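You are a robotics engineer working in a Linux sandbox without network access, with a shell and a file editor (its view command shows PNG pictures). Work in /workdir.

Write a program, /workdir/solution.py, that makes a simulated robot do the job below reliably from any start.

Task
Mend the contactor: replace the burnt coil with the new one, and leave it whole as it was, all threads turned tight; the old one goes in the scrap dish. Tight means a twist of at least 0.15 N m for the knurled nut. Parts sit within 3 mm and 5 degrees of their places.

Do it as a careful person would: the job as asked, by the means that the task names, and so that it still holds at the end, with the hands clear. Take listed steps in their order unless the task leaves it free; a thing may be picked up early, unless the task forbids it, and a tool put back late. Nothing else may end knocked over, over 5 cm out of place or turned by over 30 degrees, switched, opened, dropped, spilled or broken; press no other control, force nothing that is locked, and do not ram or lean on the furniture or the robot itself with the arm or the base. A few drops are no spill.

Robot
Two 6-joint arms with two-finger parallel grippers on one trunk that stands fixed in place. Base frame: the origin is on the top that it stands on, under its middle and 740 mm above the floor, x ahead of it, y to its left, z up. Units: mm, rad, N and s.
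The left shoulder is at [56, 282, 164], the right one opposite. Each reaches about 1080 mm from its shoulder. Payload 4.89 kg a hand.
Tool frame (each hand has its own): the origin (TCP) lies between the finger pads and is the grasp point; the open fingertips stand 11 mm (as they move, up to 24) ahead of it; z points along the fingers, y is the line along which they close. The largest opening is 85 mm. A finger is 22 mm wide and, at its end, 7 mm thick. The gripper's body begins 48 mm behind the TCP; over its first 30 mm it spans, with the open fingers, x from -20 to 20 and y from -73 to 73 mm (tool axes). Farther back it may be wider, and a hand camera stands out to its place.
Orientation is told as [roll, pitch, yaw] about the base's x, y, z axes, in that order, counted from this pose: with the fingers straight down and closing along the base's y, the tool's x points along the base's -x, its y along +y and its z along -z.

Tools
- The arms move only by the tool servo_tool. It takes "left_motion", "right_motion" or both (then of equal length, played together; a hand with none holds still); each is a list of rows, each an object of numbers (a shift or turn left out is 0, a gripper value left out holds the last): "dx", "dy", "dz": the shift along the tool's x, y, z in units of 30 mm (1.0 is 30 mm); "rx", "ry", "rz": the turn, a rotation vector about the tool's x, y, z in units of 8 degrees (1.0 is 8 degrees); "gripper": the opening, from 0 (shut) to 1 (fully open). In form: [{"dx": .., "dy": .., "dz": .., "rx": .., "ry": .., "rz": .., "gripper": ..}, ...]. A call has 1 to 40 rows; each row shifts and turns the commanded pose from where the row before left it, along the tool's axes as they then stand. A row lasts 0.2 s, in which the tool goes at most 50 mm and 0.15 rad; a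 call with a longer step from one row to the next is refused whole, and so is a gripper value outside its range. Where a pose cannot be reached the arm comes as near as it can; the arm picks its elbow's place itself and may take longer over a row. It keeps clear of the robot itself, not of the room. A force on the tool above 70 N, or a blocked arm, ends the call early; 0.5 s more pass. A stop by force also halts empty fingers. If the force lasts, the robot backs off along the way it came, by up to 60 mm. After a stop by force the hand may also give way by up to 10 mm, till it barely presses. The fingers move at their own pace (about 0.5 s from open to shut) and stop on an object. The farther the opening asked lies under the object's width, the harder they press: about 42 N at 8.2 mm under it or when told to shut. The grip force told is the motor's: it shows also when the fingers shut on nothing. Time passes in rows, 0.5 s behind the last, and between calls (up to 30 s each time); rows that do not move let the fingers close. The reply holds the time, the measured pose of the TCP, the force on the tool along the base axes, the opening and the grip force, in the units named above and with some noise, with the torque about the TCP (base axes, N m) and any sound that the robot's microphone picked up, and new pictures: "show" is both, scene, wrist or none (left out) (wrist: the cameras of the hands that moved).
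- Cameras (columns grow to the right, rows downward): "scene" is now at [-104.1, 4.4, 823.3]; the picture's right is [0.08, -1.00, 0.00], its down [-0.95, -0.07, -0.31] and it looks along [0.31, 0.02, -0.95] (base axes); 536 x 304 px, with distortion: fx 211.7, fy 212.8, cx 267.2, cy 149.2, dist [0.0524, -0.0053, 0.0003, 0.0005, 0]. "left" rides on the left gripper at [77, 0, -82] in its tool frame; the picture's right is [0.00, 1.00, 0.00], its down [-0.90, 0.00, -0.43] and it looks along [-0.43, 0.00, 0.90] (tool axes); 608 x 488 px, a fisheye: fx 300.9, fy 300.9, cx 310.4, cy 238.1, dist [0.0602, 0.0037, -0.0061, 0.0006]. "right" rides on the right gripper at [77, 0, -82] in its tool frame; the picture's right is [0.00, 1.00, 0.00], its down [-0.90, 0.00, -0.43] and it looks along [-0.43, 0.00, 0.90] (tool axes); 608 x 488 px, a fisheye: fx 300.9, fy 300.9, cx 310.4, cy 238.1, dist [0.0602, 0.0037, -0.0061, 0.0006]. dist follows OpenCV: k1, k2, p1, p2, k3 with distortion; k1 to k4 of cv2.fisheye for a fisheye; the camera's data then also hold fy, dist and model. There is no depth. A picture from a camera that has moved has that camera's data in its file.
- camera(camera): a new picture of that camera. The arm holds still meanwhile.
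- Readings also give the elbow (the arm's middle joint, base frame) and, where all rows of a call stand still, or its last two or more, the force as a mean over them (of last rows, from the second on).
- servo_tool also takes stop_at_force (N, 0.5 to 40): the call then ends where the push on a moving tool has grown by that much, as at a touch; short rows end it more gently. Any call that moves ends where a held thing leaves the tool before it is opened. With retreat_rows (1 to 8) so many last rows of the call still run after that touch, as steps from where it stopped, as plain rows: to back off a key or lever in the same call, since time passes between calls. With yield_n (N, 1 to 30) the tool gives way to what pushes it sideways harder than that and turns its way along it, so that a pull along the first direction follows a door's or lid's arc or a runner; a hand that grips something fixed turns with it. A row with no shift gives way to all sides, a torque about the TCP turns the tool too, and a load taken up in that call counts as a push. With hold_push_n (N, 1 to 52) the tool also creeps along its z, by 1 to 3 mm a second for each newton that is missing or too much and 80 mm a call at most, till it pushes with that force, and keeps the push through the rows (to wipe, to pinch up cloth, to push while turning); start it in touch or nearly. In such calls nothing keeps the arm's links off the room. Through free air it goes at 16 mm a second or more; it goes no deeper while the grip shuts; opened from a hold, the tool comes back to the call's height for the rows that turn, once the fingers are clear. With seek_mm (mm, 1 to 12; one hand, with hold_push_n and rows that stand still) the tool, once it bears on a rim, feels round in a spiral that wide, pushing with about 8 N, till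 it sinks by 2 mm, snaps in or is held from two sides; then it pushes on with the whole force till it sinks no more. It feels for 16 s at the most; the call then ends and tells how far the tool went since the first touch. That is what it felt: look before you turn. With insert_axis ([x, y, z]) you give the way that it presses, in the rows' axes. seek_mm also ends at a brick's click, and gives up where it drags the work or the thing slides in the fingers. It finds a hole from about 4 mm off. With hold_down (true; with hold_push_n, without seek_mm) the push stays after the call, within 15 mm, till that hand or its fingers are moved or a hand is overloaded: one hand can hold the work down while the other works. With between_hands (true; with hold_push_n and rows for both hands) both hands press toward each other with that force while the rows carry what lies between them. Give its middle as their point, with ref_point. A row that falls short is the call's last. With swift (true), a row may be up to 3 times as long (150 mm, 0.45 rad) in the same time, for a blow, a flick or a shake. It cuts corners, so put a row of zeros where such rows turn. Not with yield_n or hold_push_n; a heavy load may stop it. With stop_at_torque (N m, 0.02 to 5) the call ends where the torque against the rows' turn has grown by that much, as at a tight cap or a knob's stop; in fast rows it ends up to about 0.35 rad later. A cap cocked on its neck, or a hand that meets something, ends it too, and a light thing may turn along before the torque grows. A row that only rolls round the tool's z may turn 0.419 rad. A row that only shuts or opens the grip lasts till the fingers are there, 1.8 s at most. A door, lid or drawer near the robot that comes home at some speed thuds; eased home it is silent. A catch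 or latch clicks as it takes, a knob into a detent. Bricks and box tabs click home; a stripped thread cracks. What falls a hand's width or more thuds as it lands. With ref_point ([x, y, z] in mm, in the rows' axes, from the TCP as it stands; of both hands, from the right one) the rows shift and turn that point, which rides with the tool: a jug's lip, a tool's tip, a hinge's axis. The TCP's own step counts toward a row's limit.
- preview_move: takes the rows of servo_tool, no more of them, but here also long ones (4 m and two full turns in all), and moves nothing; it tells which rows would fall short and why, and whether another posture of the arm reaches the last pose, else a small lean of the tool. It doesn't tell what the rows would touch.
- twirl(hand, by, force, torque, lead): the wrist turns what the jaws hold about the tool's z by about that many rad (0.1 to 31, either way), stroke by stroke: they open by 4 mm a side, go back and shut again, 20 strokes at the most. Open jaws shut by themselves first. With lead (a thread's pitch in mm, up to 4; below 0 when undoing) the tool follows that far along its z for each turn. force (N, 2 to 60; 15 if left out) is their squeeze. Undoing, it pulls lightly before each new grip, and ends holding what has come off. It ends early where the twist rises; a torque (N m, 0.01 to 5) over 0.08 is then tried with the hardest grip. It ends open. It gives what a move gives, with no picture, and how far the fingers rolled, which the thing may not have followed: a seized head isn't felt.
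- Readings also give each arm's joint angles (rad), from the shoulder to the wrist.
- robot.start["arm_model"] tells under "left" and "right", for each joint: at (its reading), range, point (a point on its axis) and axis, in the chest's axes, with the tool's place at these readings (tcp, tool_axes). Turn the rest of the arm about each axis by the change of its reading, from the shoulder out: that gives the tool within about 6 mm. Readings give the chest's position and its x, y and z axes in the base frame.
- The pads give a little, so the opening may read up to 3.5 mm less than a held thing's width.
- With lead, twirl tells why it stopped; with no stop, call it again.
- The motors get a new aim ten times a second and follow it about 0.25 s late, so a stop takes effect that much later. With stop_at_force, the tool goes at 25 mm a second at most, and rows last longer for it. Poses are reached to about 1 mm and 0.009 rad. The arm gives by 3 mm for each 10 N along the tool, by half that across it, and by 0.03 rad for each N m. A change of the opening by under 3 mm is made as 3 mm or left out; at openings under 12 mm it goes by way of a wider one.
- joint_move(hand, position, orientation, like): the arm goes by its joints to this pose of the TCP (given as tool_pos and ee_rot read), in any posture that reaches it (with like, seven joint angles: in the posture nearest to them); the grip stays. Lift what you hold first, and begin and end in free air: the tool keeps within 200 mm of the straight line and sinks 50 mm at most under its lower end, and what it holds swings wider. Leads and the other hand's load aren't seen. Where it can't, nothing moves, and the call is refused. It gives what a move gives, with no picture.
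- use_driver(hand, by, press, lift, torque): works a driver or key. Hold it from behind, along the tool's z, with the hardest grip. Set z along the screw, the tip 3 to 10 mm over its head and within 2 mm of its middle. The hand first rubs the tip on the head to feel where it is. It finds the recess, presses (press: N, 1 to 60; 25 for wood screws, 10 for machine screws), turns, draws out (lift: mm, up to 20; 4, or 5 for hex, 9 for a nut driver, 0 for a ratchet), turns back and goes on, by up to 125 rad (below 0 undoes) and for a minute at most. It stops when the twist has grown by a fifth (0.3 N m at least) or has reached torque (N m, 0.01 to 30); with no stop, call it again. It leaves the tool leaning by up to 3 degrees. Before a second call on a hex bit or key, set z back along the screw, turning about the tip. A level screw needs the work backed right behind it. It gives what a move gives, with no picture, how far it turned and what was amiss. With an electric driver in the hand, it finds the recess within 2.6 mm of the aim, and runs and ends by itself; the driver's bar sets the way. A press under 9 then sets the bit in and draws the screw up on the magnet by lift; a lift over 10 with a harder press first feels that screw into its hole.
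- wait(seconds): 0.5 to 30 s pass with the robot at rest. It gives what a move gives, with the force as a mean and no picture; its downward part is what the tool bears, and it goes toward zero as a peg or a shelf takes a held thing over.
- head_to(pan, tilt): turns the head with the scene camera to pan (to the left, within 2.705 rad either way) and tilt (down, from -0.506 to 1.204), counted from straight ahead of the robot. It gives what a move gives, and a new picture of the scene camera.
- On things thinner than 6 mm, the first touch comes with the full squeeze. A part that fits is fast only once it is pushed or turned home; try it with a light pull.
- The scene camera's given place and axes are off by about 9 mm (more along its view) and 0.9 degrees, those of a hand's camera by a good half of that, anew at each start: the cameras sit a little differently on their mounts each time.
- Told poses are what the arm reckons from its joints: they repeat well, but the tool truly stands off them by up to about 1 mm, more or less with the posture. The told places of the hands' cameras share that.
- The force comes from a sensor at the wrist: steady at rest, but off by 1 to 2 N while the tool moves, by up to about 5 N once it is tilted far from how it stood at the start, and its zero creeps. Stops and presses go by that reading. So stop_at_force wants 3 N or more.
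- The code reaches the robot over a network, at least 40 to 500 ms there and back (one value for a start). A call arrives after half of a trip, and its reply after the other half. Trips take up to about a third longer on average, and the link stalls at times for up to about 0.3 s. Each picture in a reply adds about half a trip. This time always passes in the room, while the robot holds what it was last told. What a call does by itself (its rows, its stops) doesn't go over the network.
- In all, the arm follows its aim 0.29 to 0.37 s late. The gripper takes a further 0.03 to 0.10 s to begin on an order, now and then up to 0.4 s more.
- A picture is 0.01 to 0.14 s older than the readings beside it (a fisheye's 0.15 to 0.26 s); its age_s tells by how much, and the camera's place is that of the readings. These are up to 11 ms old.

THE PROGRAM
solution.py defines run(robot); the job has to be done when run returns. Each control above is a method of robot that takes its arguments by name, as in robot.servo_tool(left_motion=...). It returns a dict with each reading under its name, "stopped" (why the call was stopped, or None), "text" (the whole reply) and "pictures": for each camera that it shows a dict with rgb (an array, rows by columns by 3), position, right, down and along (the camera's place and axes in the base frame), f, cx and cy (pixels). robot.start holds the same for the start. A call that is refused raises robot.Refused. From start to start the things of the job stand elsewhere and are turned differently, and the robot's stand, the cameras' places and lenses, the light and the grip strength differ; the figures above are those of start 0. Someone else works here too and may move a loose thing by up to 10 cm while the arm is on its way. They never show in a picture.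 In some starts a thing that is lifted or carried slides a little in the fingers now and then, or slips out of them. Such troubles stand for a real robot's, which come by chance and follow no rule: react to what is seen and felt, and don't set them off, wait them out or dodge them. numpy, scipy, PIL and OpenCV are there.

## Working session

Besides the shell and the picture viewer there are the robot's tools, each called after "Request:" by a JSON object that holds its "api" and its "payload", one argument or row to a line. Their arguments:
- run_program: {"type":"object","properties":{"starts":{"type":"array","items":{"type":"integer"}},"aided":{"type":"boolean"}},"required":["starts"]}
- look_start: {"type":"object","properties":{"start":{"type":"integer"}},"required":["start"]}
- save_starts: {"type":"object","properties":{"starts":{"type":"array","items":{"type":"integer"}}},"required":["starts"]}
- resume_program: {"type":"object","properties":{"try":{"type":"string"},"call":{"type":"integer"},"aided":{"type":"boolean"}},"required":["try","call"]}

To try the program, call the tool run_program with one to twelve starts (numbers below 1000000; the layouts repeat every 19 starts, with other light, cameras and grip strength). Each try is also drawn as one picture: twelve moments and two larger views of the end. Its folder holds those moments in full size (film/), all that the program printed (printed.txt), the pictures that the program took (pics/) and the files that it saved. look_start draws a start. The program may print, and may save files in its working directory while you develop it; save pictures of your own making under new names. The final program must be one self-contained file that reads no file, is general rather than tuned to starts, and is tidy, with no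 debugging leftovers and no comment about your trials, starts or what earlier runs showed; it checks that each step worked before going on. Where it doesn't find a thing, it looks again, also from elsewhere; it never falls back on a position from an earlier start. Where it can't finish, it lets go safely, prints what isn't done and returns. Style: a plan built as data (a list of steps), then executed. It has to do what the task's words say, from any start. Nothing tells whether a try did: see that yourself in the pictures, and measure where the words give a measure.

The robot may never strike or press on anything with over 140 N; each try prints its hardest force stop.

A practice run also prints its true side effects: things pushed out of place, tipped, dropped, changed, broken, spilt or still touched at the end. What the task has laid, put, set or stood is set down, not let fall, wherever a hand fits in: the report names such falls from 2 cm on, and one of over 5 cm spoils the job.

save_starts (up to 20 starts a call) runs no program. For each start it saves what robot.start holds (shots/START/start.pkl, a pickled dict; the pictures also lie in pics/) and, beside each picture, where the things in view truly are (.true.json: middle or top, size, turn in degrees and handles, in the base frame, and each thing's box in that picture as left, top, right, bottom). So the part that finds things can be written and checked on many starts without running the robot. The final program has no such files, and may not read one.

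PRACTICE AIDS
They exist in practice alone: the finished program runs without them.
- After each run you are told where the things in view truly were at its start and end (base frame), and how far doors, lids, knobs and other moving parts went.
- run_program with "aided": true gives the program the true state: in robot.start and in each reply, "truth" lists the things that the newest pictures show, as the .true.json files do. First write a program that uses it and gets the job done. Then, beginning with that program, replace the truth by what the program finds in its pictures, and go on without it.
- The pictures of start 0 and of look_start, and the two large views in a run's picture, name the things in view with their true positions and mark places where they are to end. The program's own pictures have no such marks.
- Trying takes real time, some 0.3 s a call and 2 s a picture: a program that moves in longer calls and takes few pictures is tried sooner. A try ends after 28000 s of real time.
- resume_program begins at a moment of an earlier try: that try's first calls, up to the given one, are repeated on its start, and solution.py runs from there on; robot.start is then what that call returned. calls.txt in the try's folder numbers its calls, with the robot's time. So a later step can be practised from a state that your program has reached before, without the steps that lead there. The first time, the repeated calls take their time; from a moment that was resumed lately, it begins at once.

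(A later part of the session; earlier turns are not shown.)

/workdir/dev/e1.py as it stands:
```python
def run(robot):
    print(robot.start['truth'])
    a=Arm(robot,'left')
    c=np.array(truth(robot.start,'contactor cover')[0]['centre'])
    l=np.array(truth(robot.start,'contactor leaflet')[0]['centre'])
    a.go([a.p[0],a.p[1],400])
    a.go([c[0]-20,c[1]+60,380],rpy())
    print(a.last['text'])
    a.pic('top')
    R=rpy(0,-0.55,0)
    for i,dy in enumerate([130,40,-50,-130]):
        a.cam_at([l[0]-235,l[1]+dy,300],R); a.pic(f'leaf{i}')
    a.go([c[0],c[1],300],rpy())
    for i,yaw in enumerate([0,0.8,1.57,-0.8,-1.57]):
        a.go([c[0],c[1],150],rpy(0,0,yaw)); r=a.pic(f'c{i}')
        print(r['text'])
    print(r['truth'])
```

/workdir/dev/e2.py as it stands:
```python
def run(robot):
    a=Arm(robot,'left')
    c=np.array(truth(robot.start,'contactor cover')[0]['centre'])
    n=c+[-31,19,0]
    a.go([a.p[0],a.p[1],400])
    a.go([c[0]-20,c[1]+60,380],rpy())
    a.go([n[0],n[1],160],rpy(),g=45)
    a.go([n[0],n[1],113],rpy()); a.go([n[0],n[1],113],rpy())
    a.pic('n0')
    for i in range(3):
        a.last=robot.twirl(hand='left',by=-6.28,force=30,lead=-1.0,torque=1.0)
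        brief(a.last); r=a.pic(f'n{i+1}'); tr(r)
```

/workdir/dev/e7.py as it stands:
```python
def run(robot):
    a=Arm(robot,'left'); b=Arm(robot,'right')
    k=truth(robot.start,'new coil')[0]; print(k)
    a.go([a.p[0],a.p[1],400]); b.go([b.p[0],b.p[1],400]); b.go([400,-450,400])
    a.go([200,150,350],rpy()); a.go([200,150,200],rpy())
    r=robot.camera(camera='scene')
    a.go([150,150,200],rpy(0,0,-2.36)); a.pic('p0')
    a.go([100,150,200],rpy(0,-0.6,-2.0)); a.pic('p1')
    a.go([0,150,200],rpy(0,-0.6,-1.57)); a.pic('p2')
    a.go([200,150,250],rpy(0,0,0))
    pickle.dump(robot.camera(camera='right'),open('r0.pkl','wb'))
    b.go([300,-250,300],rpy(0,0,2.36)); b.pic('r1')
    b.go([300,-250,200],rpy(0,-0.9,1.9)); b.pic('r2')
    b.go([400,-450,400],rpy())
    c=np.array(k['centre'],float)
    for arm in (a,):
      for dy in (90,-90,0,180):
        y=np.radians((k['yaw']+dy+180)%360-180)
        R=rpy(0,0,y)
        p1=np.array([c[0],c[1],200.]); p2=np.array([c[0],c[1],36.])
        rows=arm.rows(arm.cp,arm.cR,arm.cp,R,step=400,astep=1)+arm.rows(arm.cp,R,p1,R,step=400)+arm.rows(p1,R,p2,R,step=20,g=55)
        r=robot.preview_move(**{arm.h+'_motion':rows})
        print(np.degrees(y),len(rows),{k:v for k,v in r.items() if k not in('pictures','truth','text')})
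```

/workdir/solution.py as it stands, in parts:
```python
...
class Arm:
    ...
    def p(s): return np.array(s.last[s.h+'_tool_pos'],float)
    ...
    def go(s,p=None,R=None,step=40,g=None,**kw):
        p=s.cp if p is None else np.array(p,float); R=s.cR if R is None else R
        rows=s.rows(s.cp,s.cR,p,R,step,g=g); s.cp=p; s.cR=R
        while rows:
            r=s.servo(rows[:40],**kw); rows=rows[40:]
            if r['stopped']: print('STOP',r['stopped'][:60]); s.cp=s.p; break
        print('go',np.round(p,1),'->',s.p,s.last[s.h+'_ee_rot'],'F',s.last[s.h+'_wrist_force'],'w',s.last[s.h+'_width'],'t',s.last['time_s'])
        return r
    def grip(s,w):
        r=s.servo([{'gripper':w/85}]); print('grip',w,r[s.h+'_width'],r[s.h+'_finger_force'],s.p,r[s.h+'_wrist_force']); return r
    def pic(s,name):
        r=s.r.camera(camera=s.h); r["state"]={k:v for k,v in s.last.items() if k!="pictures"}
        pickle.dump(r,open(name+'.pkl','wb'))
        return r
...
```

View /workdir/tmp/b.png

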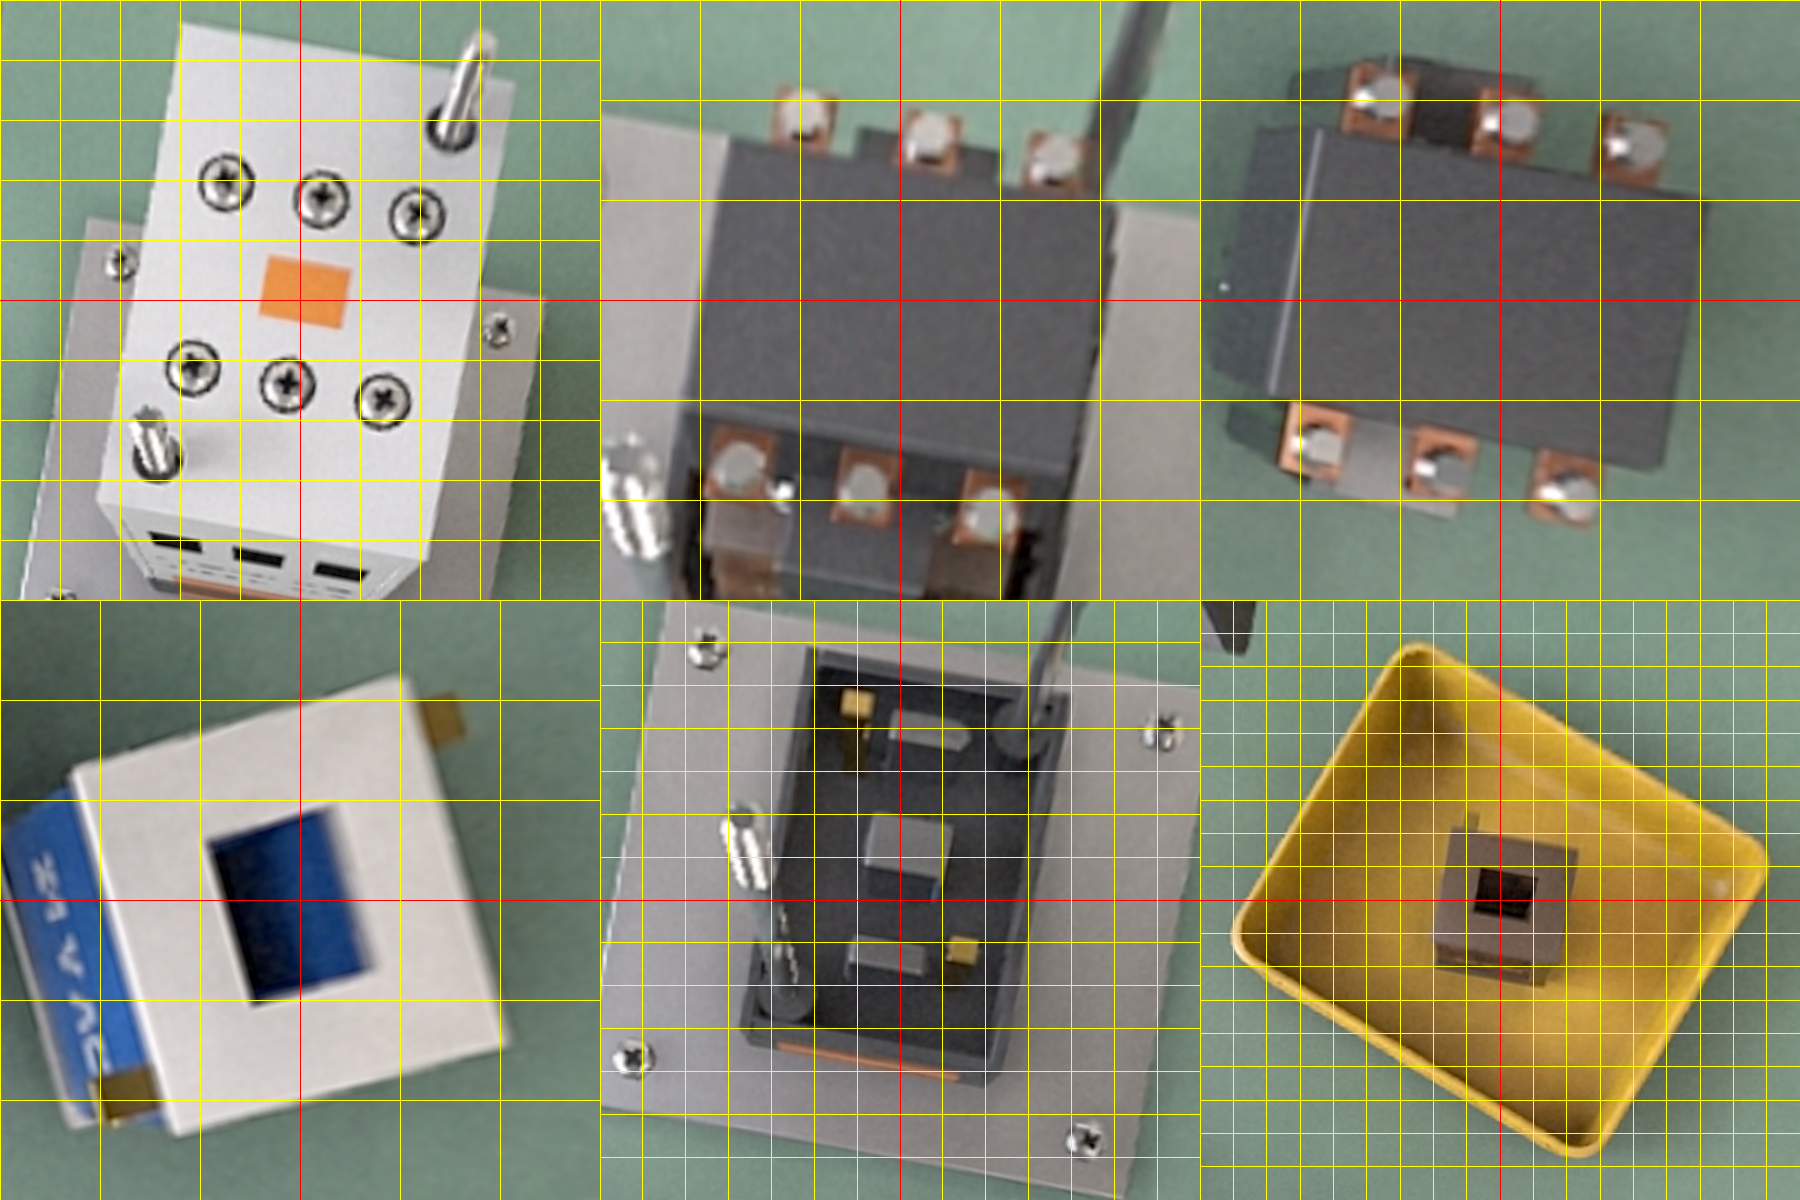

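```bash
cd /workdir; mkdir -p src; cat > src/10_motion.py <<'EOF'
"""Mend the contactor: take it apart, swap the burnt coil for the new one and build it up again.

Units are mm, rad and N. A pose of the tool is [x, y, z, yaw, pitch] in the base frame. A part's
frame has its origin in the middle of its foot and its y axis along the line on which it is gripped.
"""
from dataclasses import dataclass, field
from itertools import product

import cv2
import numpy as np
from scipy import ndimage
from scipy.optimize import least_squares
from scipy.spatial.transform import Rotation

PI = np.pi
UP = np.array([0.0, 0.0, 1.0])
TOOL_DOWN = np.diag([-1.0, 1.0, -1.0])
CAMERA_AT = np.array([77.0, 0.0, -82.0])
FULL_OPEN = 85.0
WRIST_TURN = 2.95


class Failure(Exception):
    """A step cannot be finished."""


class Lost(Exception):
    """The part has left the fingers."""


# ---------------------------------------------------------------- geometry

def turn(yaw):
    c, s = np.cos(yaw), np.sin(yaw)
    return np.array([[c, -s, 0], [s, c, 0], [0, 0, 1.0]])


def wrap(angle, period=2 * PI):
    return (angle + period / 2) % period - period / 2


def tool_axes(poses):
    poses = np.asarray(poses, float)
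    return Rotation.from_euler('ZY', poses[..., 3:5]).as_matrix() @ TOOL_DOWN


def frame(position, axes=np.eye(3)):
    out = np.eye(4)
    out[:3, :3], out[:3, 3] = axes, position
    return out


def tool_frame(pose):
    return frame(pose[:3], tool_axes(pose))


def carry(place, points):
    return np.asarray(points, float) @ place[:3, :3].T + place[:3, 3]


def yaw_of(place):
    return np.arctan2(place[1, 0], place[0, 0])


def tilt_of(place):
    return np.arccos(np.clip(place[2, 2], -1, 1))


def raised(pose, by):
    return np.asarray(pose, float) + [0, 0, by, 0, 0]


def between(start, end, shift, swing):
    """Poses from start (left out) to end, at most shift and swing apart."""
    step = np.asarray(end, float) - start
    count = int(np.ceil(max(np.linalg.norm(step[:3]) / shift, np.hypot(*step[3:]) / swing, 1)))
    return start + step * np.arange(1, count + 1)[:, None] / count


def grid_points(xs, ys, zs):
    return np.array(list(product(xs, ys, zs)), float)


def block(place, low, high):
    """Distance function of a box."""
    middle, half = (np.add(low, high)) / 2, np.subtract(high, low) / 2

    def distance(points):
        out = np.abs((points - place[:3, 3]) @ place[:3, :3] - middle) - half
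        return np.linalg.norm(np.maximum(out, 0), axis=-1) + np.minimum(out.max(-1), 0)
    return distance


def rod(start, end, radius):
    """Distance function of a rod with round ends; start and end may be given for each pose."""
    start = np.asarray(start, float)[..., None, :]
    along = np.asarray(end, float)[..., None, :] - start

    def distance(points):
        share = np.clip(((points - start) * along).sum(-1) / (along ** 2).sum(-1), 0, 1)
        return np.linalg.norm(points - start - share[..., None] * along, axis=-1) - radius
    return distance


def drum(xy, radius, top):
    """Distance function of an upright cylinder on the table."""
    def distance(points):
        return np.maximum(np.linalg.norm(points[..., :2] - xy, axis=-1) - radius, points[..., 2] - top)
    return distance


CAMERA_STAND = [drum([0, 0], 51, 62), drum([0, 0], 33, 90),
                block(np.eye(4), [-105, -25, 84], [67, 25, 106]),
                rod([-8, 0, 105], [-165, 0, 800], 23)]


# ---------------------------------------------------------------- the arm

def fingertip(width):
    """How far the fingertips stand ahead of the TCP."""
    return 24 - 13 * (width / FULL_OPEN) ** 2.6


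def gripper_points(width):
    """Points on the skin of the gripper and its camera, in the tool frame."""
    tip, pad = fingertip(width), width / 2
    knuckle, root = np.array([pad + 31, tip - 46]), np.array([64 + width / 10, -84])
    side = [(11, pad, tip), (11, pad + 7, tip), (11, pad + 13, tip - 7), (11, pad + 13, tip - 20),
            (11, pad + 13, tip - 35), (18, pad + 15, tip - 42), (20, 20, -48), (20, 40, -75)]
    side += [(18, *(knuckle + share * (root - knuckle))) for share in (0, 0.33, 0.67, 1)]
    points = [(sx * x, sy * y, z) for x, y, z in side for sx in (-1, 0, 1) for sy in (-1, 1)]
    points += [(38 * np.cos(a), 38 * np.sin(a), z) for a in np.arange(12) * PI / 6
               for z in (-92, -120, -150, -190)]
    return np.vstack([points, grid_points([-56], [-20, 0, 20], [-78, -122]),
                      grid_points([58, 78, 96], [-17, 17], [-74, -112])])


class Hand:
    """One arm with its gripper: keeps track of the commanded pose and moves in straight lines."""

    def __init__(self, robot, side):
        self.robot, self.side = robot, side
        self.inward = -1 if side == 'left' else 1
        model = robot.start['arm_model'][side]
        joints = np.array(model['point'])
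        self.height = robot.start['chest position'][2]
        self.base = joints[0, :2]
        self.hand_length = np.linalg.norm(joints[5] - model['tcp']) ** 2 - 100 ** 2
        self.hand_length = np.sqrt(self.hand_length)
        self.offset = abs((joints[5] - joints[0]) @ model['axis'][1])
        self.mount = np.zeros(6)
        self.part = self.hold = None
        self.reply = robot.start
        self.aim = self.pose

    def reading(self, name):
        return np.array(self.reply[f'{self.side}_{name}'], float)

    @property
    def width(self):
        return float(self.reading('width'))

    @property
    def place(self):
        axes = Rotation.from_euler('xyz', self.reading('ee_rot')).as_matrix() @ TOOL_DOWN
        return frame(self.reading('tool_pos'), axes)

    @property
    def pose(self):
        angles, (_, pitch, yaw) = self.reading('joint angles'), self.reading('ee_rot')
        wound = self.inward * (angles[0] - angles[6])
        return np.r_[self.reading('tool_pos'), wound + wrap(yaw - wound), pitch]

    def posture(self, poses):
        """The arm at these poses: its joints' places, its heading, and its slack to the limits."""
        poses = np.atleast_2d(poses)
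        along = tool_axes(poses)[:, :, 2]
        wrist = poses[:, :3] - self.hand_length * along
        out = wrist[:, :2] - self.base
        radius = np.maximum(np.hypot(*out.T), self.offset + 1)
        heading = np.arctan2(out[:, 1], out[:, 0]) - self.inward * np.arcsin(self.offset / radius)
        ahead = np.c_[np.cos(heading), np.sin(heading), 0 * heading]
        across = self.inward * np.cross(UP, ahead)
        link = self.inward * np.cross(along, across)
        bend = wrist - 100 * link / np.linalg.norm(link, axis=1, keepdims=True)
        hub = np.r_[self.base, self.height]
        reach = np.c_[((bend - hub) * ahead).sum(1), bend[:, 2] - self.height]
        span = np.hypot(*reach.T)
        lift = np.arctan2(reach[:, 1], reach[:, 0]) + np.arccos(
            np.clip((425 ** 2 + span ** 2 - 392 ** 2) / (2 * 425 * span), -1, 1))
        elbow = hub + 425 * (np.cos(lift)[:, None] * ahead + np.sin(lift)[:, None] * UP)
        slack = np.minimum.reduce([span - 122, 790 - span, (2.9 - lift) * 200,
                                   (WRIST_TURN - np.abs(poses[:, 3] - heading)) * 1000 + 25])
        return dict(hub=hub, across=across, elbow=elbow, bend=bend, wrist=wrist,
                    heading=heading, slack=slack)

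    def upper_arm(self, arm):
        """Distance functions of the base, the shoulder and the upper arm."""
        hub, across = arm['hub'], arm['across']
        return [drum(self.base, 76, 100), rod(hub + 0 * across, hub + 150 * across, 62),
                rod(hub + 138 * across, arm['elbow'] + 138 * across, 52)]

    def forearm_points(self, arm):
        """Middles of balls of 45 mm radius that fill the forearm and the wrist."""
        bend, wrist, across = arm['bend'], arm['wrist'], arm['across']
        end = bend - self.offset * across
        balls = [end + share * (arm['elbow'] - end) for share in (0, 0.2, 0.4, 0.6)]
        balls += [end - 15 * across, bend - 65 * across, bend, (bend + wrist) / 2, wrist, wrist + 25 * UP]
        return np.stack(balls, 1)

    def body(self):
        """Distance functions of the whole arm as it stands."""
        arm = self.posture(self.aim)
        return self.upper_arm(arm) + [rod(arm['elbow'], arm['bend'] - self.offset * arm['across'], 55),
                                      rod(arm['bend'], arm['wrist'], 90), rod(arm['wrist'], self.aim[:3], 95)]

    def clearance(self, poses, width, obstacles, load=()):
        """For each pose, the least gap between the arm (with a load) and anything else."""
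        poses = np.atleast_2d(poses)
        arm = self.posture(poses)
        skin = np.vstack([gripper_points(width), np.reshape(load, (-1, 3))])
        skin = poses[:, None, :3] + skin @ tool_axes(poses).transpose(0, 2, 1)
        balls = self.forearm_points(arm)
        gaps = [arm['slack']] + [shape(skin).min(1) for shape in self.upper_arm(arm)]
        for shape in obstacles:
            gaps += [shape(skin).min(1), shape(balls).min(1) - 45]
        return np.min(gaps, 0)

    def wound(self, pose):
        """The same pose with its yaw brought into the wrist's range."""
        pose = np.array(pose, float)
        heading = self.posture(pose)['heading'][0]
        pose[3] = heading + wrap(pose[3] - heading)
        return pose

    def rows_to(self, pose, step=45.0):
        """Rows that lead straight from the commanded pose to this one, which they make the commanded one."""
        rolls = np.allclose(np.delete(pose - self.aim, 3), 0) and abs(pose[4]) < 1e-9
        rows = []
        for goal in between(self.aim, pose, step, 0.41 if rolls else 0.14):
            axes = tool_axes(self.aim)
            shift = axes.T @ (goal - self.aim)[:3] / 30
            swing = Rotation.from_matrix(axes.T @ tool_axes(goal)).as_rotvec() / np.radians(8)
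            rows.append({key: float(value) for key, value in zip(('dx', 'dy', 'dz', 'rx', 'ry', 'rz'),
                                                                 np.r_[shift, swing]) if abs(value) > 1e-9})
            self.aim = goal
        return rows

    def play(self, rows, **options):
        """Runs the rows; returns why they were stopped, or None."""
        for first in range(0, len(rows), 40):
            self.reply = self.robot.servo_tool(**{f'{self.side}_motion': rows[first:first + 40]}, **options)
            if self.reply['stopped']:
                self.aim = np.r_[self.pose[:4], self.aim[4] if abs(self.pose[4] - self.aim[4]) < 0.02
                                 else self.pose[4]]
                if 'left the tool' in self.reply['stopped']:
                    raise Lost(self.reply['stopped'])
                return self.reply['stopped']
        return None

    def follow(self, poses, step=45.0, width=None):
        """Moves through free air along these poses and checks that the tool has arrived."""
        rows = [row for pose in poses for row in self.rows_to(np.asarray(pose, float), step)]
        if width is not None:
            rows[0]['gripper'] = width / FULL_OPEN
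        goal = self.aim
        stopped = self.play(rows + [{}, {}])
        miss = self.pose - goal
        if stopped or np.linalg.norm(miss[:3]) > 5 or abs(miss[3]) > 0.06:
            self.reset()
            raise Failure(f'the arm did not get to {np.round(goal, 1)} ({stopped})')

    def reset(self):
        """Makes the commanded pose known again after a call that changed it by itself."""
        self.aim = self.pose
        self.aim[4] *= abs(self.aim[4]) > 0.05
        try:
            self.reply = self.robot.joint_move(hand=self.side, position=self.aim[:3].tolist(),
                                               orientation=[0, float(self.aim[4]), float(wrap(self.aim[3]))],
                                               like=self.reading('joint angles').tolist())
        except self.robot.Refused:
            pass

    def settle(self, pose):
        """Comes to a pose exactly, in short steps from above that each take out the last one's error."""
        for height in (4.0, 2.0, 0.0):
            goal = raised(pose, height)
            self.follow([goal], step=20)
            self.aim = self.aim + (height < 4) * (self.pose - goal) * [1, 1, 1, 0, 0] * (0.6 if height else 0.3)

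    def feel_to(self, pose, force=4.0, step=4.0):
        """Moves straight toward a pose and stops at a touch; tells whether there was one."""
        start, goal = self.aim, np.asarray(pose, float)
        if not self.play(self.rows_to(goal, step), stop_at_force=force):
            return False
        line = goal - start
        self.aim = start + line * np.clip((self.pose - start)[:3] @ line[:3] / (line[:3] @ line[:3]), 0, 1)
        return True

    def grip(self, width):
        self.play([{'gripper': width / FULL_OPEN}])
        return self.width
EOF
cat > src/30_job_aided.py <<'EOF'

# ---------------------------------------------------------------- the job

@dataclass
class Kind:
    size: tuple
    grip: float
    symmetry: float
    seat: float
    entry: float

NUT = Kind((24, 24, 18), 28.5, 0, 86, 100)
COVER = Kind((80, 56, 62), 56, 2 * PI, 24, 100)
ARMATURE = Kind((49, 40, 36), 42, PI, 38, 46)
COIL = Kind((35, 38, 28), 36, PI, 16, 42)
STUDS = [(-31, 19), (31, -19)]
THREAD_PITCH = 0.8
THREAD_TURN = 39.5


@dataclass
class Part:
    name: str
    kind: Kind
    place: np.ndarray = None
    home: tuple = (0, 0)
    built_in: bool = True

    def shape(self):
        x, y, z = self.kind.size
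        return block(self.place, [-x / 2, -y / 2, 0], [x / 2, y / 2, z])

    def points(self):
        x, y, z = self.kind.size
        return grid_points([-x / 2, 0, x / 2], [-y / 2, 0, y / 2], [0, z / 2, z])


class Job:
    def __init__(self, robot):
        self.robot = robot
        self.hand, self.idle = Hand(robot, 'left'), Hand(robot, 'right')
        self.contactor = self.dish = self.leaflet = None
        self.parts = {p.name: p for p in [
            Part('near nut', NUT, home=STUDS[0]), Part('far nut', NUT, home=STUDS[1]), Part('cover', COVER),
            Part('armature', ARMATURE), Part('burnt coil', COIL), Part('new coil', COIL, built_in=False)]}
        self.n = 0

    def obstacles(self, without=()):
        shapes = CAMERA_STAND + self.idle.body()
        if self.leaflet is not None:
            for side in (-1, 1):
                lean = frame([side * 96, 0, 0], Rotation.from_euler('y', -side * 0.348).as_matrix())
                shapes.append(block(self.leaflet @ lean, [-4, -212, 0], [4, 212, 284]))
        if self.contactor is not None:
            shapes.append(block(self.contactor, [-60, -55, 0], [60, 55, 6]))
            if 'contactor' not in without:
                shapes.append(block(self.contactor, [-43, -31, 0], [43, 31, 104]))
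        if self.dish is not None and 'dish' not in without:
            shapes.append(block(self.dish, [-65, -55, 0], [65, 55, 28]))
        return shapes + [p.shape() for p in self.parts.values() if p.place is not None and not p.built_in
                         and p is not self.hand.part and p.name not in without]

    def load(self):
        hand = self.hand
        return carry(hand.hold, hand.part.points()) if hand.part else ()

    def travel(self, goal, width=None):
        """Goes up, across and down to a pose, by the lowest way that is clear."""
        hand = self.hand
        start, goal = hand.aim, np.asarray(goal, float)
        obstacles, opening = self.obstacles(), max(hand.width, width or 0)
        hubs = [None] + ([] if self.contactor is None else [self.contactor[:2, 3]])
        ways = []
        for rise, hub, share in product((0, 25, 50, 80, 120, 170, 240), hubs, (None, 0, 1)):
            height = max(start[2], goal[2]) + rise
            first, last = np.r_[start[:2], height, start[3:]], np.r_[goal[:2], height, goal[3:]]
            way = [first]
            if hub is not None:
                way += [np.r_[hub, height, (end[3:] if share is not None else (first + last)[3:] / 2)]
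                        for end in ([first, last] if share == 0 else [first])]
            elif share is not None:
                way.append(np.r_[(first, last)[share][:3], (last, first)[share][3:]])
            way.append(last)
            poses = np.vstack([first] + [between(a, b, 12, 0.12) for a, b in zip(way, way[1:])])
            gap = hand.clearance(poses, opening, obstacles, self.load()).min()
            ends = np.vstack([between(first, start, 15, 1), between(last, goal, 15, 1)])
            gap = min(gap, hand.clearance(ends, opening, self.obstacles(['contactor', 'dish', *self.parts])).min() + 10)
            ways.append((gap, way))
            if gap >= 12:
                break
        gap, way = max(ways, key=lambda entry: entry[0])
        if gap < 2:
            raise Failure(f'there is no clear way to {np.round(goal, 1)}')
        stops = [pose for before, pose in zip([start] + way, way + [goal]) if not np.allclose(before, pose)]
        hand.follow(stops or [goal], width=width)

    # ---- seeing (aided)
    def look(self, tag):
        r = self.robot.camera(camera=self.hand.side)
        self.truth = r['truth']
        self.n += 1
        r['state'] = {k: v for k, v in self.hand.reply.items() if k not in ('pictures', 'truth')}
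        r['tag'] = tag
        pickle.dump(r, open(f'v{self.n:03d}_{tag.replace(" ", "_")}.pkl', 'wb'))

    def true(self, name, near=None):
        name = {'near nut': 'knurled nut', 'far nut': 'knurled nut', 'cover': 'contactor cover'}.get(name, name)
        ts = [t for t in self.truth if t['name'] == name]
        if not ts:
            return None
        t = min(ts, key=lambda t: np.linalg.norm(np.array(t['centre']) - near[:3, 3]) if near is not None else 0)
        if t['tilt'] > 3: log('TILTED', t)
        return frame([*t['centre'][:2], t['centre'][2] - t['size'][2] / 2], turn(np.radians(t['yaw'] + 90 * ('coil' in name or name in('armature','contactor cover','contactor leaflet')))))

    def survey(self):
        hand, idle = self.hand, self.idle
        for h in (idle, hand):
            h.follow([np.r_[h.aim[:2], 390, 0, 0]])
        idle.follow([[idle.base[0] + 340, idle.base[1] - idle.inward * 30, 390, 0, 0]])
        idle.aim = idle.pose
        found = {t['name']: t for t in self.robot.start['truth']}
        for i, pose in enumerate([[260, 150, 350, 0, 0.2], [260, -40, 350, 0, 0.2]]):
            hand.follow([pose]); self.look(f'survey{i}')
            found.update({t['name']: t for t in self.truth})
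            if i == 0: hand.reset()
        self.truth = list(found.values())
        self.contactor = self.true('cover'); self.contactor[2, 3] = 0
        self.leaflet, self.dish = self.true('contactor leaflet'), self.true('scrap dish')
        self.parts['new coil'].place = self.true('new coil')
        for part in self.parts.values():
            if part.built_in:
                part.place = self.seat(part)
        c = self.contactor[:3, 3]
        for i, (dx, dy, z, yaw, pitch) in enumerate([(0, -35, 150, 0, 0), (0, 35, 150, 0, 0), (0, 0, 135, 1.3, 0), (10, 0, 190, 0, 0.35), (0, 0, 135, -1.3, 0), (0, 0, 135, -2.6, 0), (0, 0, 130, 0, 0)]):
            self.travel(np.r_[c[:2] + [dx, dy], z, yaw, pitch]); self.look(f'cal{i}')

    def seat(self, part):
        return self.contactor @ frame([*part.home, part.kind.seat])

    def find(self, part, tag='find'):
        self.look(f'{tag} {part.name}')
        place = self.true(part.name, part.place)
        if place is None:
            raise Failure('not seen ' + part.name)
        moved = np.linalg.norm(place[:3, 3] - part.place[:3, 3])
        if moved > 3: log('MOVED', part.name, np.round(part.place[:3, 3]), round(np.degrees(yaw_of(part.place))), '->', place[:3, 3], round(np.degrees(yaw_of(place))), 'tcp', np.round(self.hand.pose[:3]))
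        part.place = place
        return moved

    def check_hold(self, tag):
        hand = self.hand
        self.look(f'{tag} {hand.part.name}')
        place = self.true(hand.part.name, hand.place @ hand.hold)
        if hand.part.kind is NUT: place[:3, :3] = (hand.place @ hand.hold)[:3, :3]
        else:
            want = yaw_of(hand.place @ hand.hold)
            place[:3, :3] = turn(want + wrap(yaw_of(place) - want, PI))
        hold = np.linalg.inv(hand.place) @ place
        if np.linalg.norm(hold[:3, 3] - hand.hold[:3, 3]) > 1.8:
            log('SLID', hand.part.name, np.round(hand.hold[:3, 3], 1), '->', np.round(hold[:3, 3], 1), hand.width)
        if hand.width < min(hand.part.kind.size[:2]) - 4: raise Lost('width')
        hand.hold = hold

    # ---- handling
    def grasps(self, part):
        """Ways to take a part, as (pose, opening, straight), the best first."""
        hand, kind, yaw = self.hand, part.kind, yaw_of(part.place)
        found = []
        obstacles = self.obstacles([part.name] + ['contactor'] * part.built_in)
        quarters = np.arange(12) / 3 if kind is NUT else range(4)
        for quarter, pitch, spare in product(quarters, (0, 0.3, -0.3, 0.55, -0.55), (16, 9)):
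            straight = (kind is NUT or quarter % 2 == 0) and pitch == 0
            opening = kind.size[1 if kind is NUT or quarter % 2 == 0 else 0] + spare
            if opening > FULL_OPEN or part.built_in and not straight:
                continue
            pose = np.r_[part.place[:3, 3], (0 if kind is NUT else yaw) + quarter * PI / 2, pitch]
            pose[:3] += kind.size[2] / 2 * UP - (kind.grip - kind.size[2] / 2) * tool_axes(pose)[:, 2] + 8 * abs(pitch) * UP
            pose = hand.wound(pose)
            above = pose - np.r_[45 * tool_axes(pose)[:, 2], 0, 0]
            gap = hand.clearance(between(above, pose, 15, 1), opening, obstacles).min()
            gap = min(gap, hand.clearance(above, opening, obstacles)[0])
            score = min(gap, 14) + 8 * straight - 3 * abs(pitch) + 0.2 * spare - 0.8 * abs(pose[3])
            if gap > 2:
                found.append((score, pose, opening, straight))
        return [entry[1:] for entry in sorted(found, key=lambda entry: -entry[0])]

    def take(self, part):
        hand = self.hand
        for _ in range(6):
            grasps = self.grasps(part)
            if not grasps:
                raise Failure(f'the fingers do not fit round the {part.name}')
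            pose, opening, straight = grasps[0]
            along = np.r_[tool_axes(pose)[:, 2], 0, 0]
            back = part.kind.size[2] - part.kind.grip + fingertip(opening) + 18
            self.travel(pose - back * along, width=opening)
            if self.find(part) > 2.5:
                continue
            hand.settle(pose - (back - 10) * along)
            if hand.feel_to(pose, step=8):
                log('TOUCH on the way down', hand.pose)
                hand.follow([pose - back * along])
                self.find(part)
                continue
            hand.grip(0)
            if abs(hand.width - (opening - 12.5)) > 6:
                log('BAD WIDTH', hand.width)
                hand.grip(opening); hand.follow([pose - back * along]); self.find(part)
                continue
            hand.part, hand.hold = part, np.linalg.inv(hand.place) @ part.place
            return straight
        raise Failure(f'could not take the {part.name}')

    def lift(self, by):
        hand = self.hand
        if hand.feel_to(raised(hand.aim, by), force=15, step=10):
            log('LIFT stuck', hand.reply['stopped'][:80])
        hand.part.built_in = False
        self.check_hold('lifted')

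    def pose_for(self, place):
        """The pose of the tool that brings the held part to a place."""
        hand = self.hand
        yaw = hand.aim[3] + yaw_of(place) - yaw_of(tool_frame(hand.aim) @ hand.hold)
        pose = hand.wound(np.r_[place[:3, 3], yaw, hand.aim[4]])
        pose[:3] -= tool_axes(pose) @ hand.hold[:3, 3]
        return hand.wound(pose)

    def free_place(self, part):
        hand, obstacles = self.hand, self.obstacles()
        middle = self.contactor[:2, 3]
        best = []
        for dx, dy in product(range(-200, 121, 20), range(-260, 261, 20)):
            place = frame([*(middle + [dx, dy]), 0], turn(0 if part.kind is not NUT else yaw_of(tool_frame(np.r_[0,0,0,0,0]) @ hand.hold)))
            if place[0, 3] < 100: continue
            points = carry(place, part.points())
            room = min(shape(points).min() for shape in obstacles)
            if room < 25: continue
            pose = self.pose_for(place)
            gap = hand.clearance([pose, raised(pose, 60)], part.kind.size[1] + 16, obstacles).min()
            if gap > 10:
                best.append((min(gap, 35) + min(room, 55) - 0.12 * np.hypot(dx, dy), place))
        if not best:
            raise Failure('no free place')
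        return max(best, key=lambda e: e[0])[1]

    def set_down(self, place, above=14):
        hand = self.hand
        part = hand.part
        self.travel(raised(self.pose_for(place), above))
        self.check_hold('carried')
        pose = self.pose_for(place)
        pose[:2] = hand.aim[:2]; pose[3] = hand.aim[3]
        hand.follow([raised(pose, 6)])
        touched = hand.feel_to(raised(pose, -5), force=3.5, step=2)
        log('set', part.name, touched, np.round(hand.pose[2] - pose[2], 1))
        self.release()
        self.find(part, 'parked')

    def release(self, rise=None):
        hand = self.hand
        part = hand.part
        part.place = hand.place @ hand.hold
        hand.grip(hand.width + 12)
        hand.part = None
        along = np.r_[tool_axes(hand.aim)[:, 2], 0, 0]
        hand.follow([hand.aim - (rise or part.kind.size[2] - part.kind.grip + 45) * along], step=20)

    def stroke_range(self, pose):
        hand = self.hand
        heading = hand.posture(pose)['heading'][0]
        yaws = heading + np.linspace(-WRIST_TURN, WRIST_TURN, 60)
        poses = np.tile(pose, (60, 1)); poses[:, 3] = yaws
        runs, count = ndimage.label(hand.clearance(poses, 36, self.obstacles(['contactor'])) > 15)
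        if not count:
            raise Failure('no room to turn')
        yaws = yaws[runs == 1 + np.argmax(np.bincount(runs)[1:])]
        return yaws[0], yaws[-1]

    def spin(self, total, low, high):
        """Turns a nut by strokes, counterclockwise (undoing) if total is above 0; ends gripping it."""
        hand = self.hand
        count = int(np.ceil(abs(total) / (high - low)))
        stroke = total / count
        begin = (low + high - stroke) / 2
        rise = THREAD_PITCH * stroke / (2 * PI)
        for index in range(count):
            rows = [{'gripper': 34 / FULL_OPEN}] + hand.rows_to(np.r_[hand.aim[:3], begin, 0]) + [{}, {'gripper': 0.0}]
            rows += hand.rows_to(raised(hand.aim, rise)) + hand.rows_to(np.r_[hand.aim[:3], begin + stroke, 0]) + [{}]
            stopped = hand.play(rows)
            log('stroke', round(stroke, 2), np.round(hand.pose, 2), hand.reading('wrist_force'), hand.reading('torque'), hand.width, hand.reading('finger_force'), stopped)

    def unscrew(self, part):
        hand = self.hand
        pose = np.r_[part.place[:3, 3] + NUT.grip * UP, 0, 0]
        low, high = self.stroke_range(pose)
        pose[3] = low
        self.travel(raised(pose, 28), width=38)
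        self.find(part)
        hand.settle(raised(pose, 16))
        hand.feel_to(pose, step=8)
        self.spin(THREAD_TURN + 1.5, low, high)
        for _ in range(4):
            pose = hand.aim
            if not hand.feel_to(raised(pose, 5), force=4, step=1.5):
                break
            log('still on', hand.pose)
            hand.follow([pose]); self.spin(3, low, high)
        else:
            raise Failure('nut stuck')
        hand.part, hand.hold = part, np.linalg.inv(tool_frame(pose)) @ frame(part.place[:3, 3] + 5 * UP, turn(0))
        self.lift(22)
        self.set_down(self.free_place(part))

    def take_out(self, part):
        self.take(part)
        self.lift(108 - part.kind.seat)

    def remove(self, part):
        self.take_out(part)
        self.set_down(self.free_place(part))

    def scrap(self, part):
        self.take_out(part)
        self.look('dish')
        hand = self.hand
        def options():
            obstacles = self.obstacles(['dish'])
            for yaw in np.arange(8) * PI / 4:
                place = frame(self.dish[:3, 3] + 4 * UP, turn(yaw))
                pose = self.pose_for(place)
                yield min(hand.clearance([pose, raised(pose, 50)], 52, obstacles).min(), 25) - abs(pose[3] - hand.aim[3]), place
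        for _ in range(3):
            place = max(options(), key=lambda e: e[0])[1]
            self.travel(raised(self.pose_for(place), 45)); self.look('dish')
            dish = self.true('scrap dish'); moved = np.linalg.norm(dish[:3, 3] - self.dish[:3, 3]); self.dish = dish
            if moved < 5: break
            log('MOVED dish', moved)
        keep, self.dish = self.dish, None
        self.set_down(place)
        self.dish = keep

    def fit(self, part):
        hand, kind = self.hand, part.kind
        while not self.take(part):
            log('relocate'); self.lift(15); self.set_down(self.free_place(part)); self.travel(np.r_[hand.aim[:4], 0])
        self.lift(15)
        seat = self.seat(part)
        def goal():
            period = kind.symmetry or 0.01
            yaw = yaw_of(tool_frame(np.r_[0, 0, 0, 0, 0]) @ hand.hold)
            return self.pose_for(seat @ frame([0, 0, 0], turn(yaw + wrap(yaw_of(seat) - yaw, period) - yaw_of(seat))))
        self.travel(raised(goal(), 112 - kind.seat))
        self.check_hold('over')
        hand.settle(raised(goal(), kind.entry + 4 - kind.seat))
        self.check_hold('entry')
        hand.settle(raised(goal(), kind.entry + 2 - kind.seat))
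        pose = goal()
        touched = hand.feel_to(np.r_[hand.aim[:2], pose[2] - 4, hand.aim[3:]], force=4 if kind is NUT else 6, step=2.5 if kind is NUT else 4)
        log('fit', part.name, touched, np.round(hand.pose - pose, 2), hand.reading('wrist_force'))
        self.check_hold('in')
        part.built_in = True
        if kind is not NUT:
            self.release(rise=125 - hand.aim[2])
            self.find(part, 'seated')

    def screw_on(self, part):
        hand = self.hand
        self.fit(part)
        hand.part = None
        low, high = self.stroke_range(hand.aim)
        hand.grip(34)
        hand.follow([np.r_[hand.aim[:2], NUT.seat + 5 + NUT.grip, hand.aim[3:]]])
        self.spin(-(THREAD_TURN - 7), low, high)
        hand.grip(34)
        hand.follow([np.r_[hand.aim[:3], min(high, (low + high) / 2 + 1.6), 0]])
        self.look('spun')
        log('spun', self.true(part.name, self.seat(part))[:3, 3])
        for _ in range(4):
            hand.reply = self.robot.twirl(hand=hand.side, by=12.0, force=15, torque=0.25, lead=THREAD_PITCH)
            log('twirl', hand.reply['stopped'], hand.reply['fingers rolled'], hand.reply['strokes'], np.round(hand.pose, 2))
            if hand.reply['stopped']: break
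        hand.reset()
        hand.follow([raised(hand.aim, 30)])
        part.place = self.seat(part)
        self.find(part, 'tight')


PLAN = [('unscrew', 'near nut'), ('unscrew', 'far nut'), ('remove', 'cover'), ('remove', 'armature'),
        ('scrap', 'burnt coil'), ('fit', 'new coil'), ('fit', 'armature'), ('fit', 'cover'),
        ('screw_on', 'near nut'), ('screw_on', 'far nut')]

import pickle, traceback
LOG = open('log.txt', 'w')
def log(*a):
    print(JOB.hand.reply['time_s'], *a, file=LOG, flush=True)
    if str(a[0])[:3].isupper(): print(JOB.hand.reply['time_s'], *a)

def run(robot):
    global JOB
    JOB = job = Job(robot)
    try:
        job.survey()
        for action, name in PLAN:
            log('step', action, name)
            for attempt in range(3):
                try:
                    getattr(job, action)(job.parts[name]); break
                except Lost as e:
                    hand = job.hand
                    log('LOST', name, action, e, np.round(hand.pose), hand.reply['text'].split('\n')[-3:-1])
                    hand.part = None; hand.aim = hand.pose; hand.reset(); robot.wait(seconds=1); job.look('lost')
                    hand.follow([np.r_[hand.aim[:2], 250, hand.aim[3:]]], width=85); job.look('lost2')
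                    log('LIES', [t for t in job.truth if name.split()[-1] in t['name']])
                    return
        job.hand.follow([raised(job.hand.aim, 80)])
        print('DONE')
    except Failure as e:
        log('FAIL', e, traceback.format_exc()[-500:])
EOF
cat src/10_motion.py src/30_job_aided.py > solution.py; python3 - <<'EOF'
import pickle,numpy as np
exec(open('/workdir/solution.py').read().replace("open('log.txt', 'w')","None"))
class R: pass
for s in (0,1,18):
    r=R(); r.start=pickle.load(open(f'/workdir/shots/{s}/start.pkl','rb'))
    for side in('left','right'):
        h=Hand(r,side); a=h.posture(h.aim); print(h.hand_length.round(1),h.offset.round(1),h.aim.round(3),a['heading'].round(3),a['elbow'].round(),h.reading('elbow'),a['slack'].round())
EOF
```

```text
242.0 134.0 [ 4.903e+02  2.729e+02  3.055e+02  0.000e+00 -2.000e-03] [-0.03] [[  4. 422. 585.]] [  4.1 414.8 585.1] [239.]
242.0 134.0 [ 5.136e+02 -2.254e+02  3.061e+02 -2.000e-03  0.000e+00] [0.13] [[  45. -422.  589.]] [  44. -415.  589.] [253.]
242.1 133.9 [548.  120.  353.4  -0.    0. ] [-0.315] [[122. 400. 584.]] [120.1 393.  584.2] [161.]
242.0 134.0 [ 5.542e+02 -3.336e+02  3.225e+02 -2.000e-03 -2.000e-03] [-0.097] [[  52. -419.  589.]] [  51.9 -412.   589. ] [236.]
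242.1 134.0 [4.359e+02 6.648e+02 3.749e+02 0.000e+00 2.000e-03] [0.88] [[ 20. 372. 584.]] [ 25.9 366.9 584. ] [230.]
242.1 133.9 [ 3.852e+02  5.270e+01  3.184e+02 -2.000e-03 -2.000e-03] [0.733] [[ 109. -376.  584.]] [ 103.9 -370.7  583.8] [185.]
```

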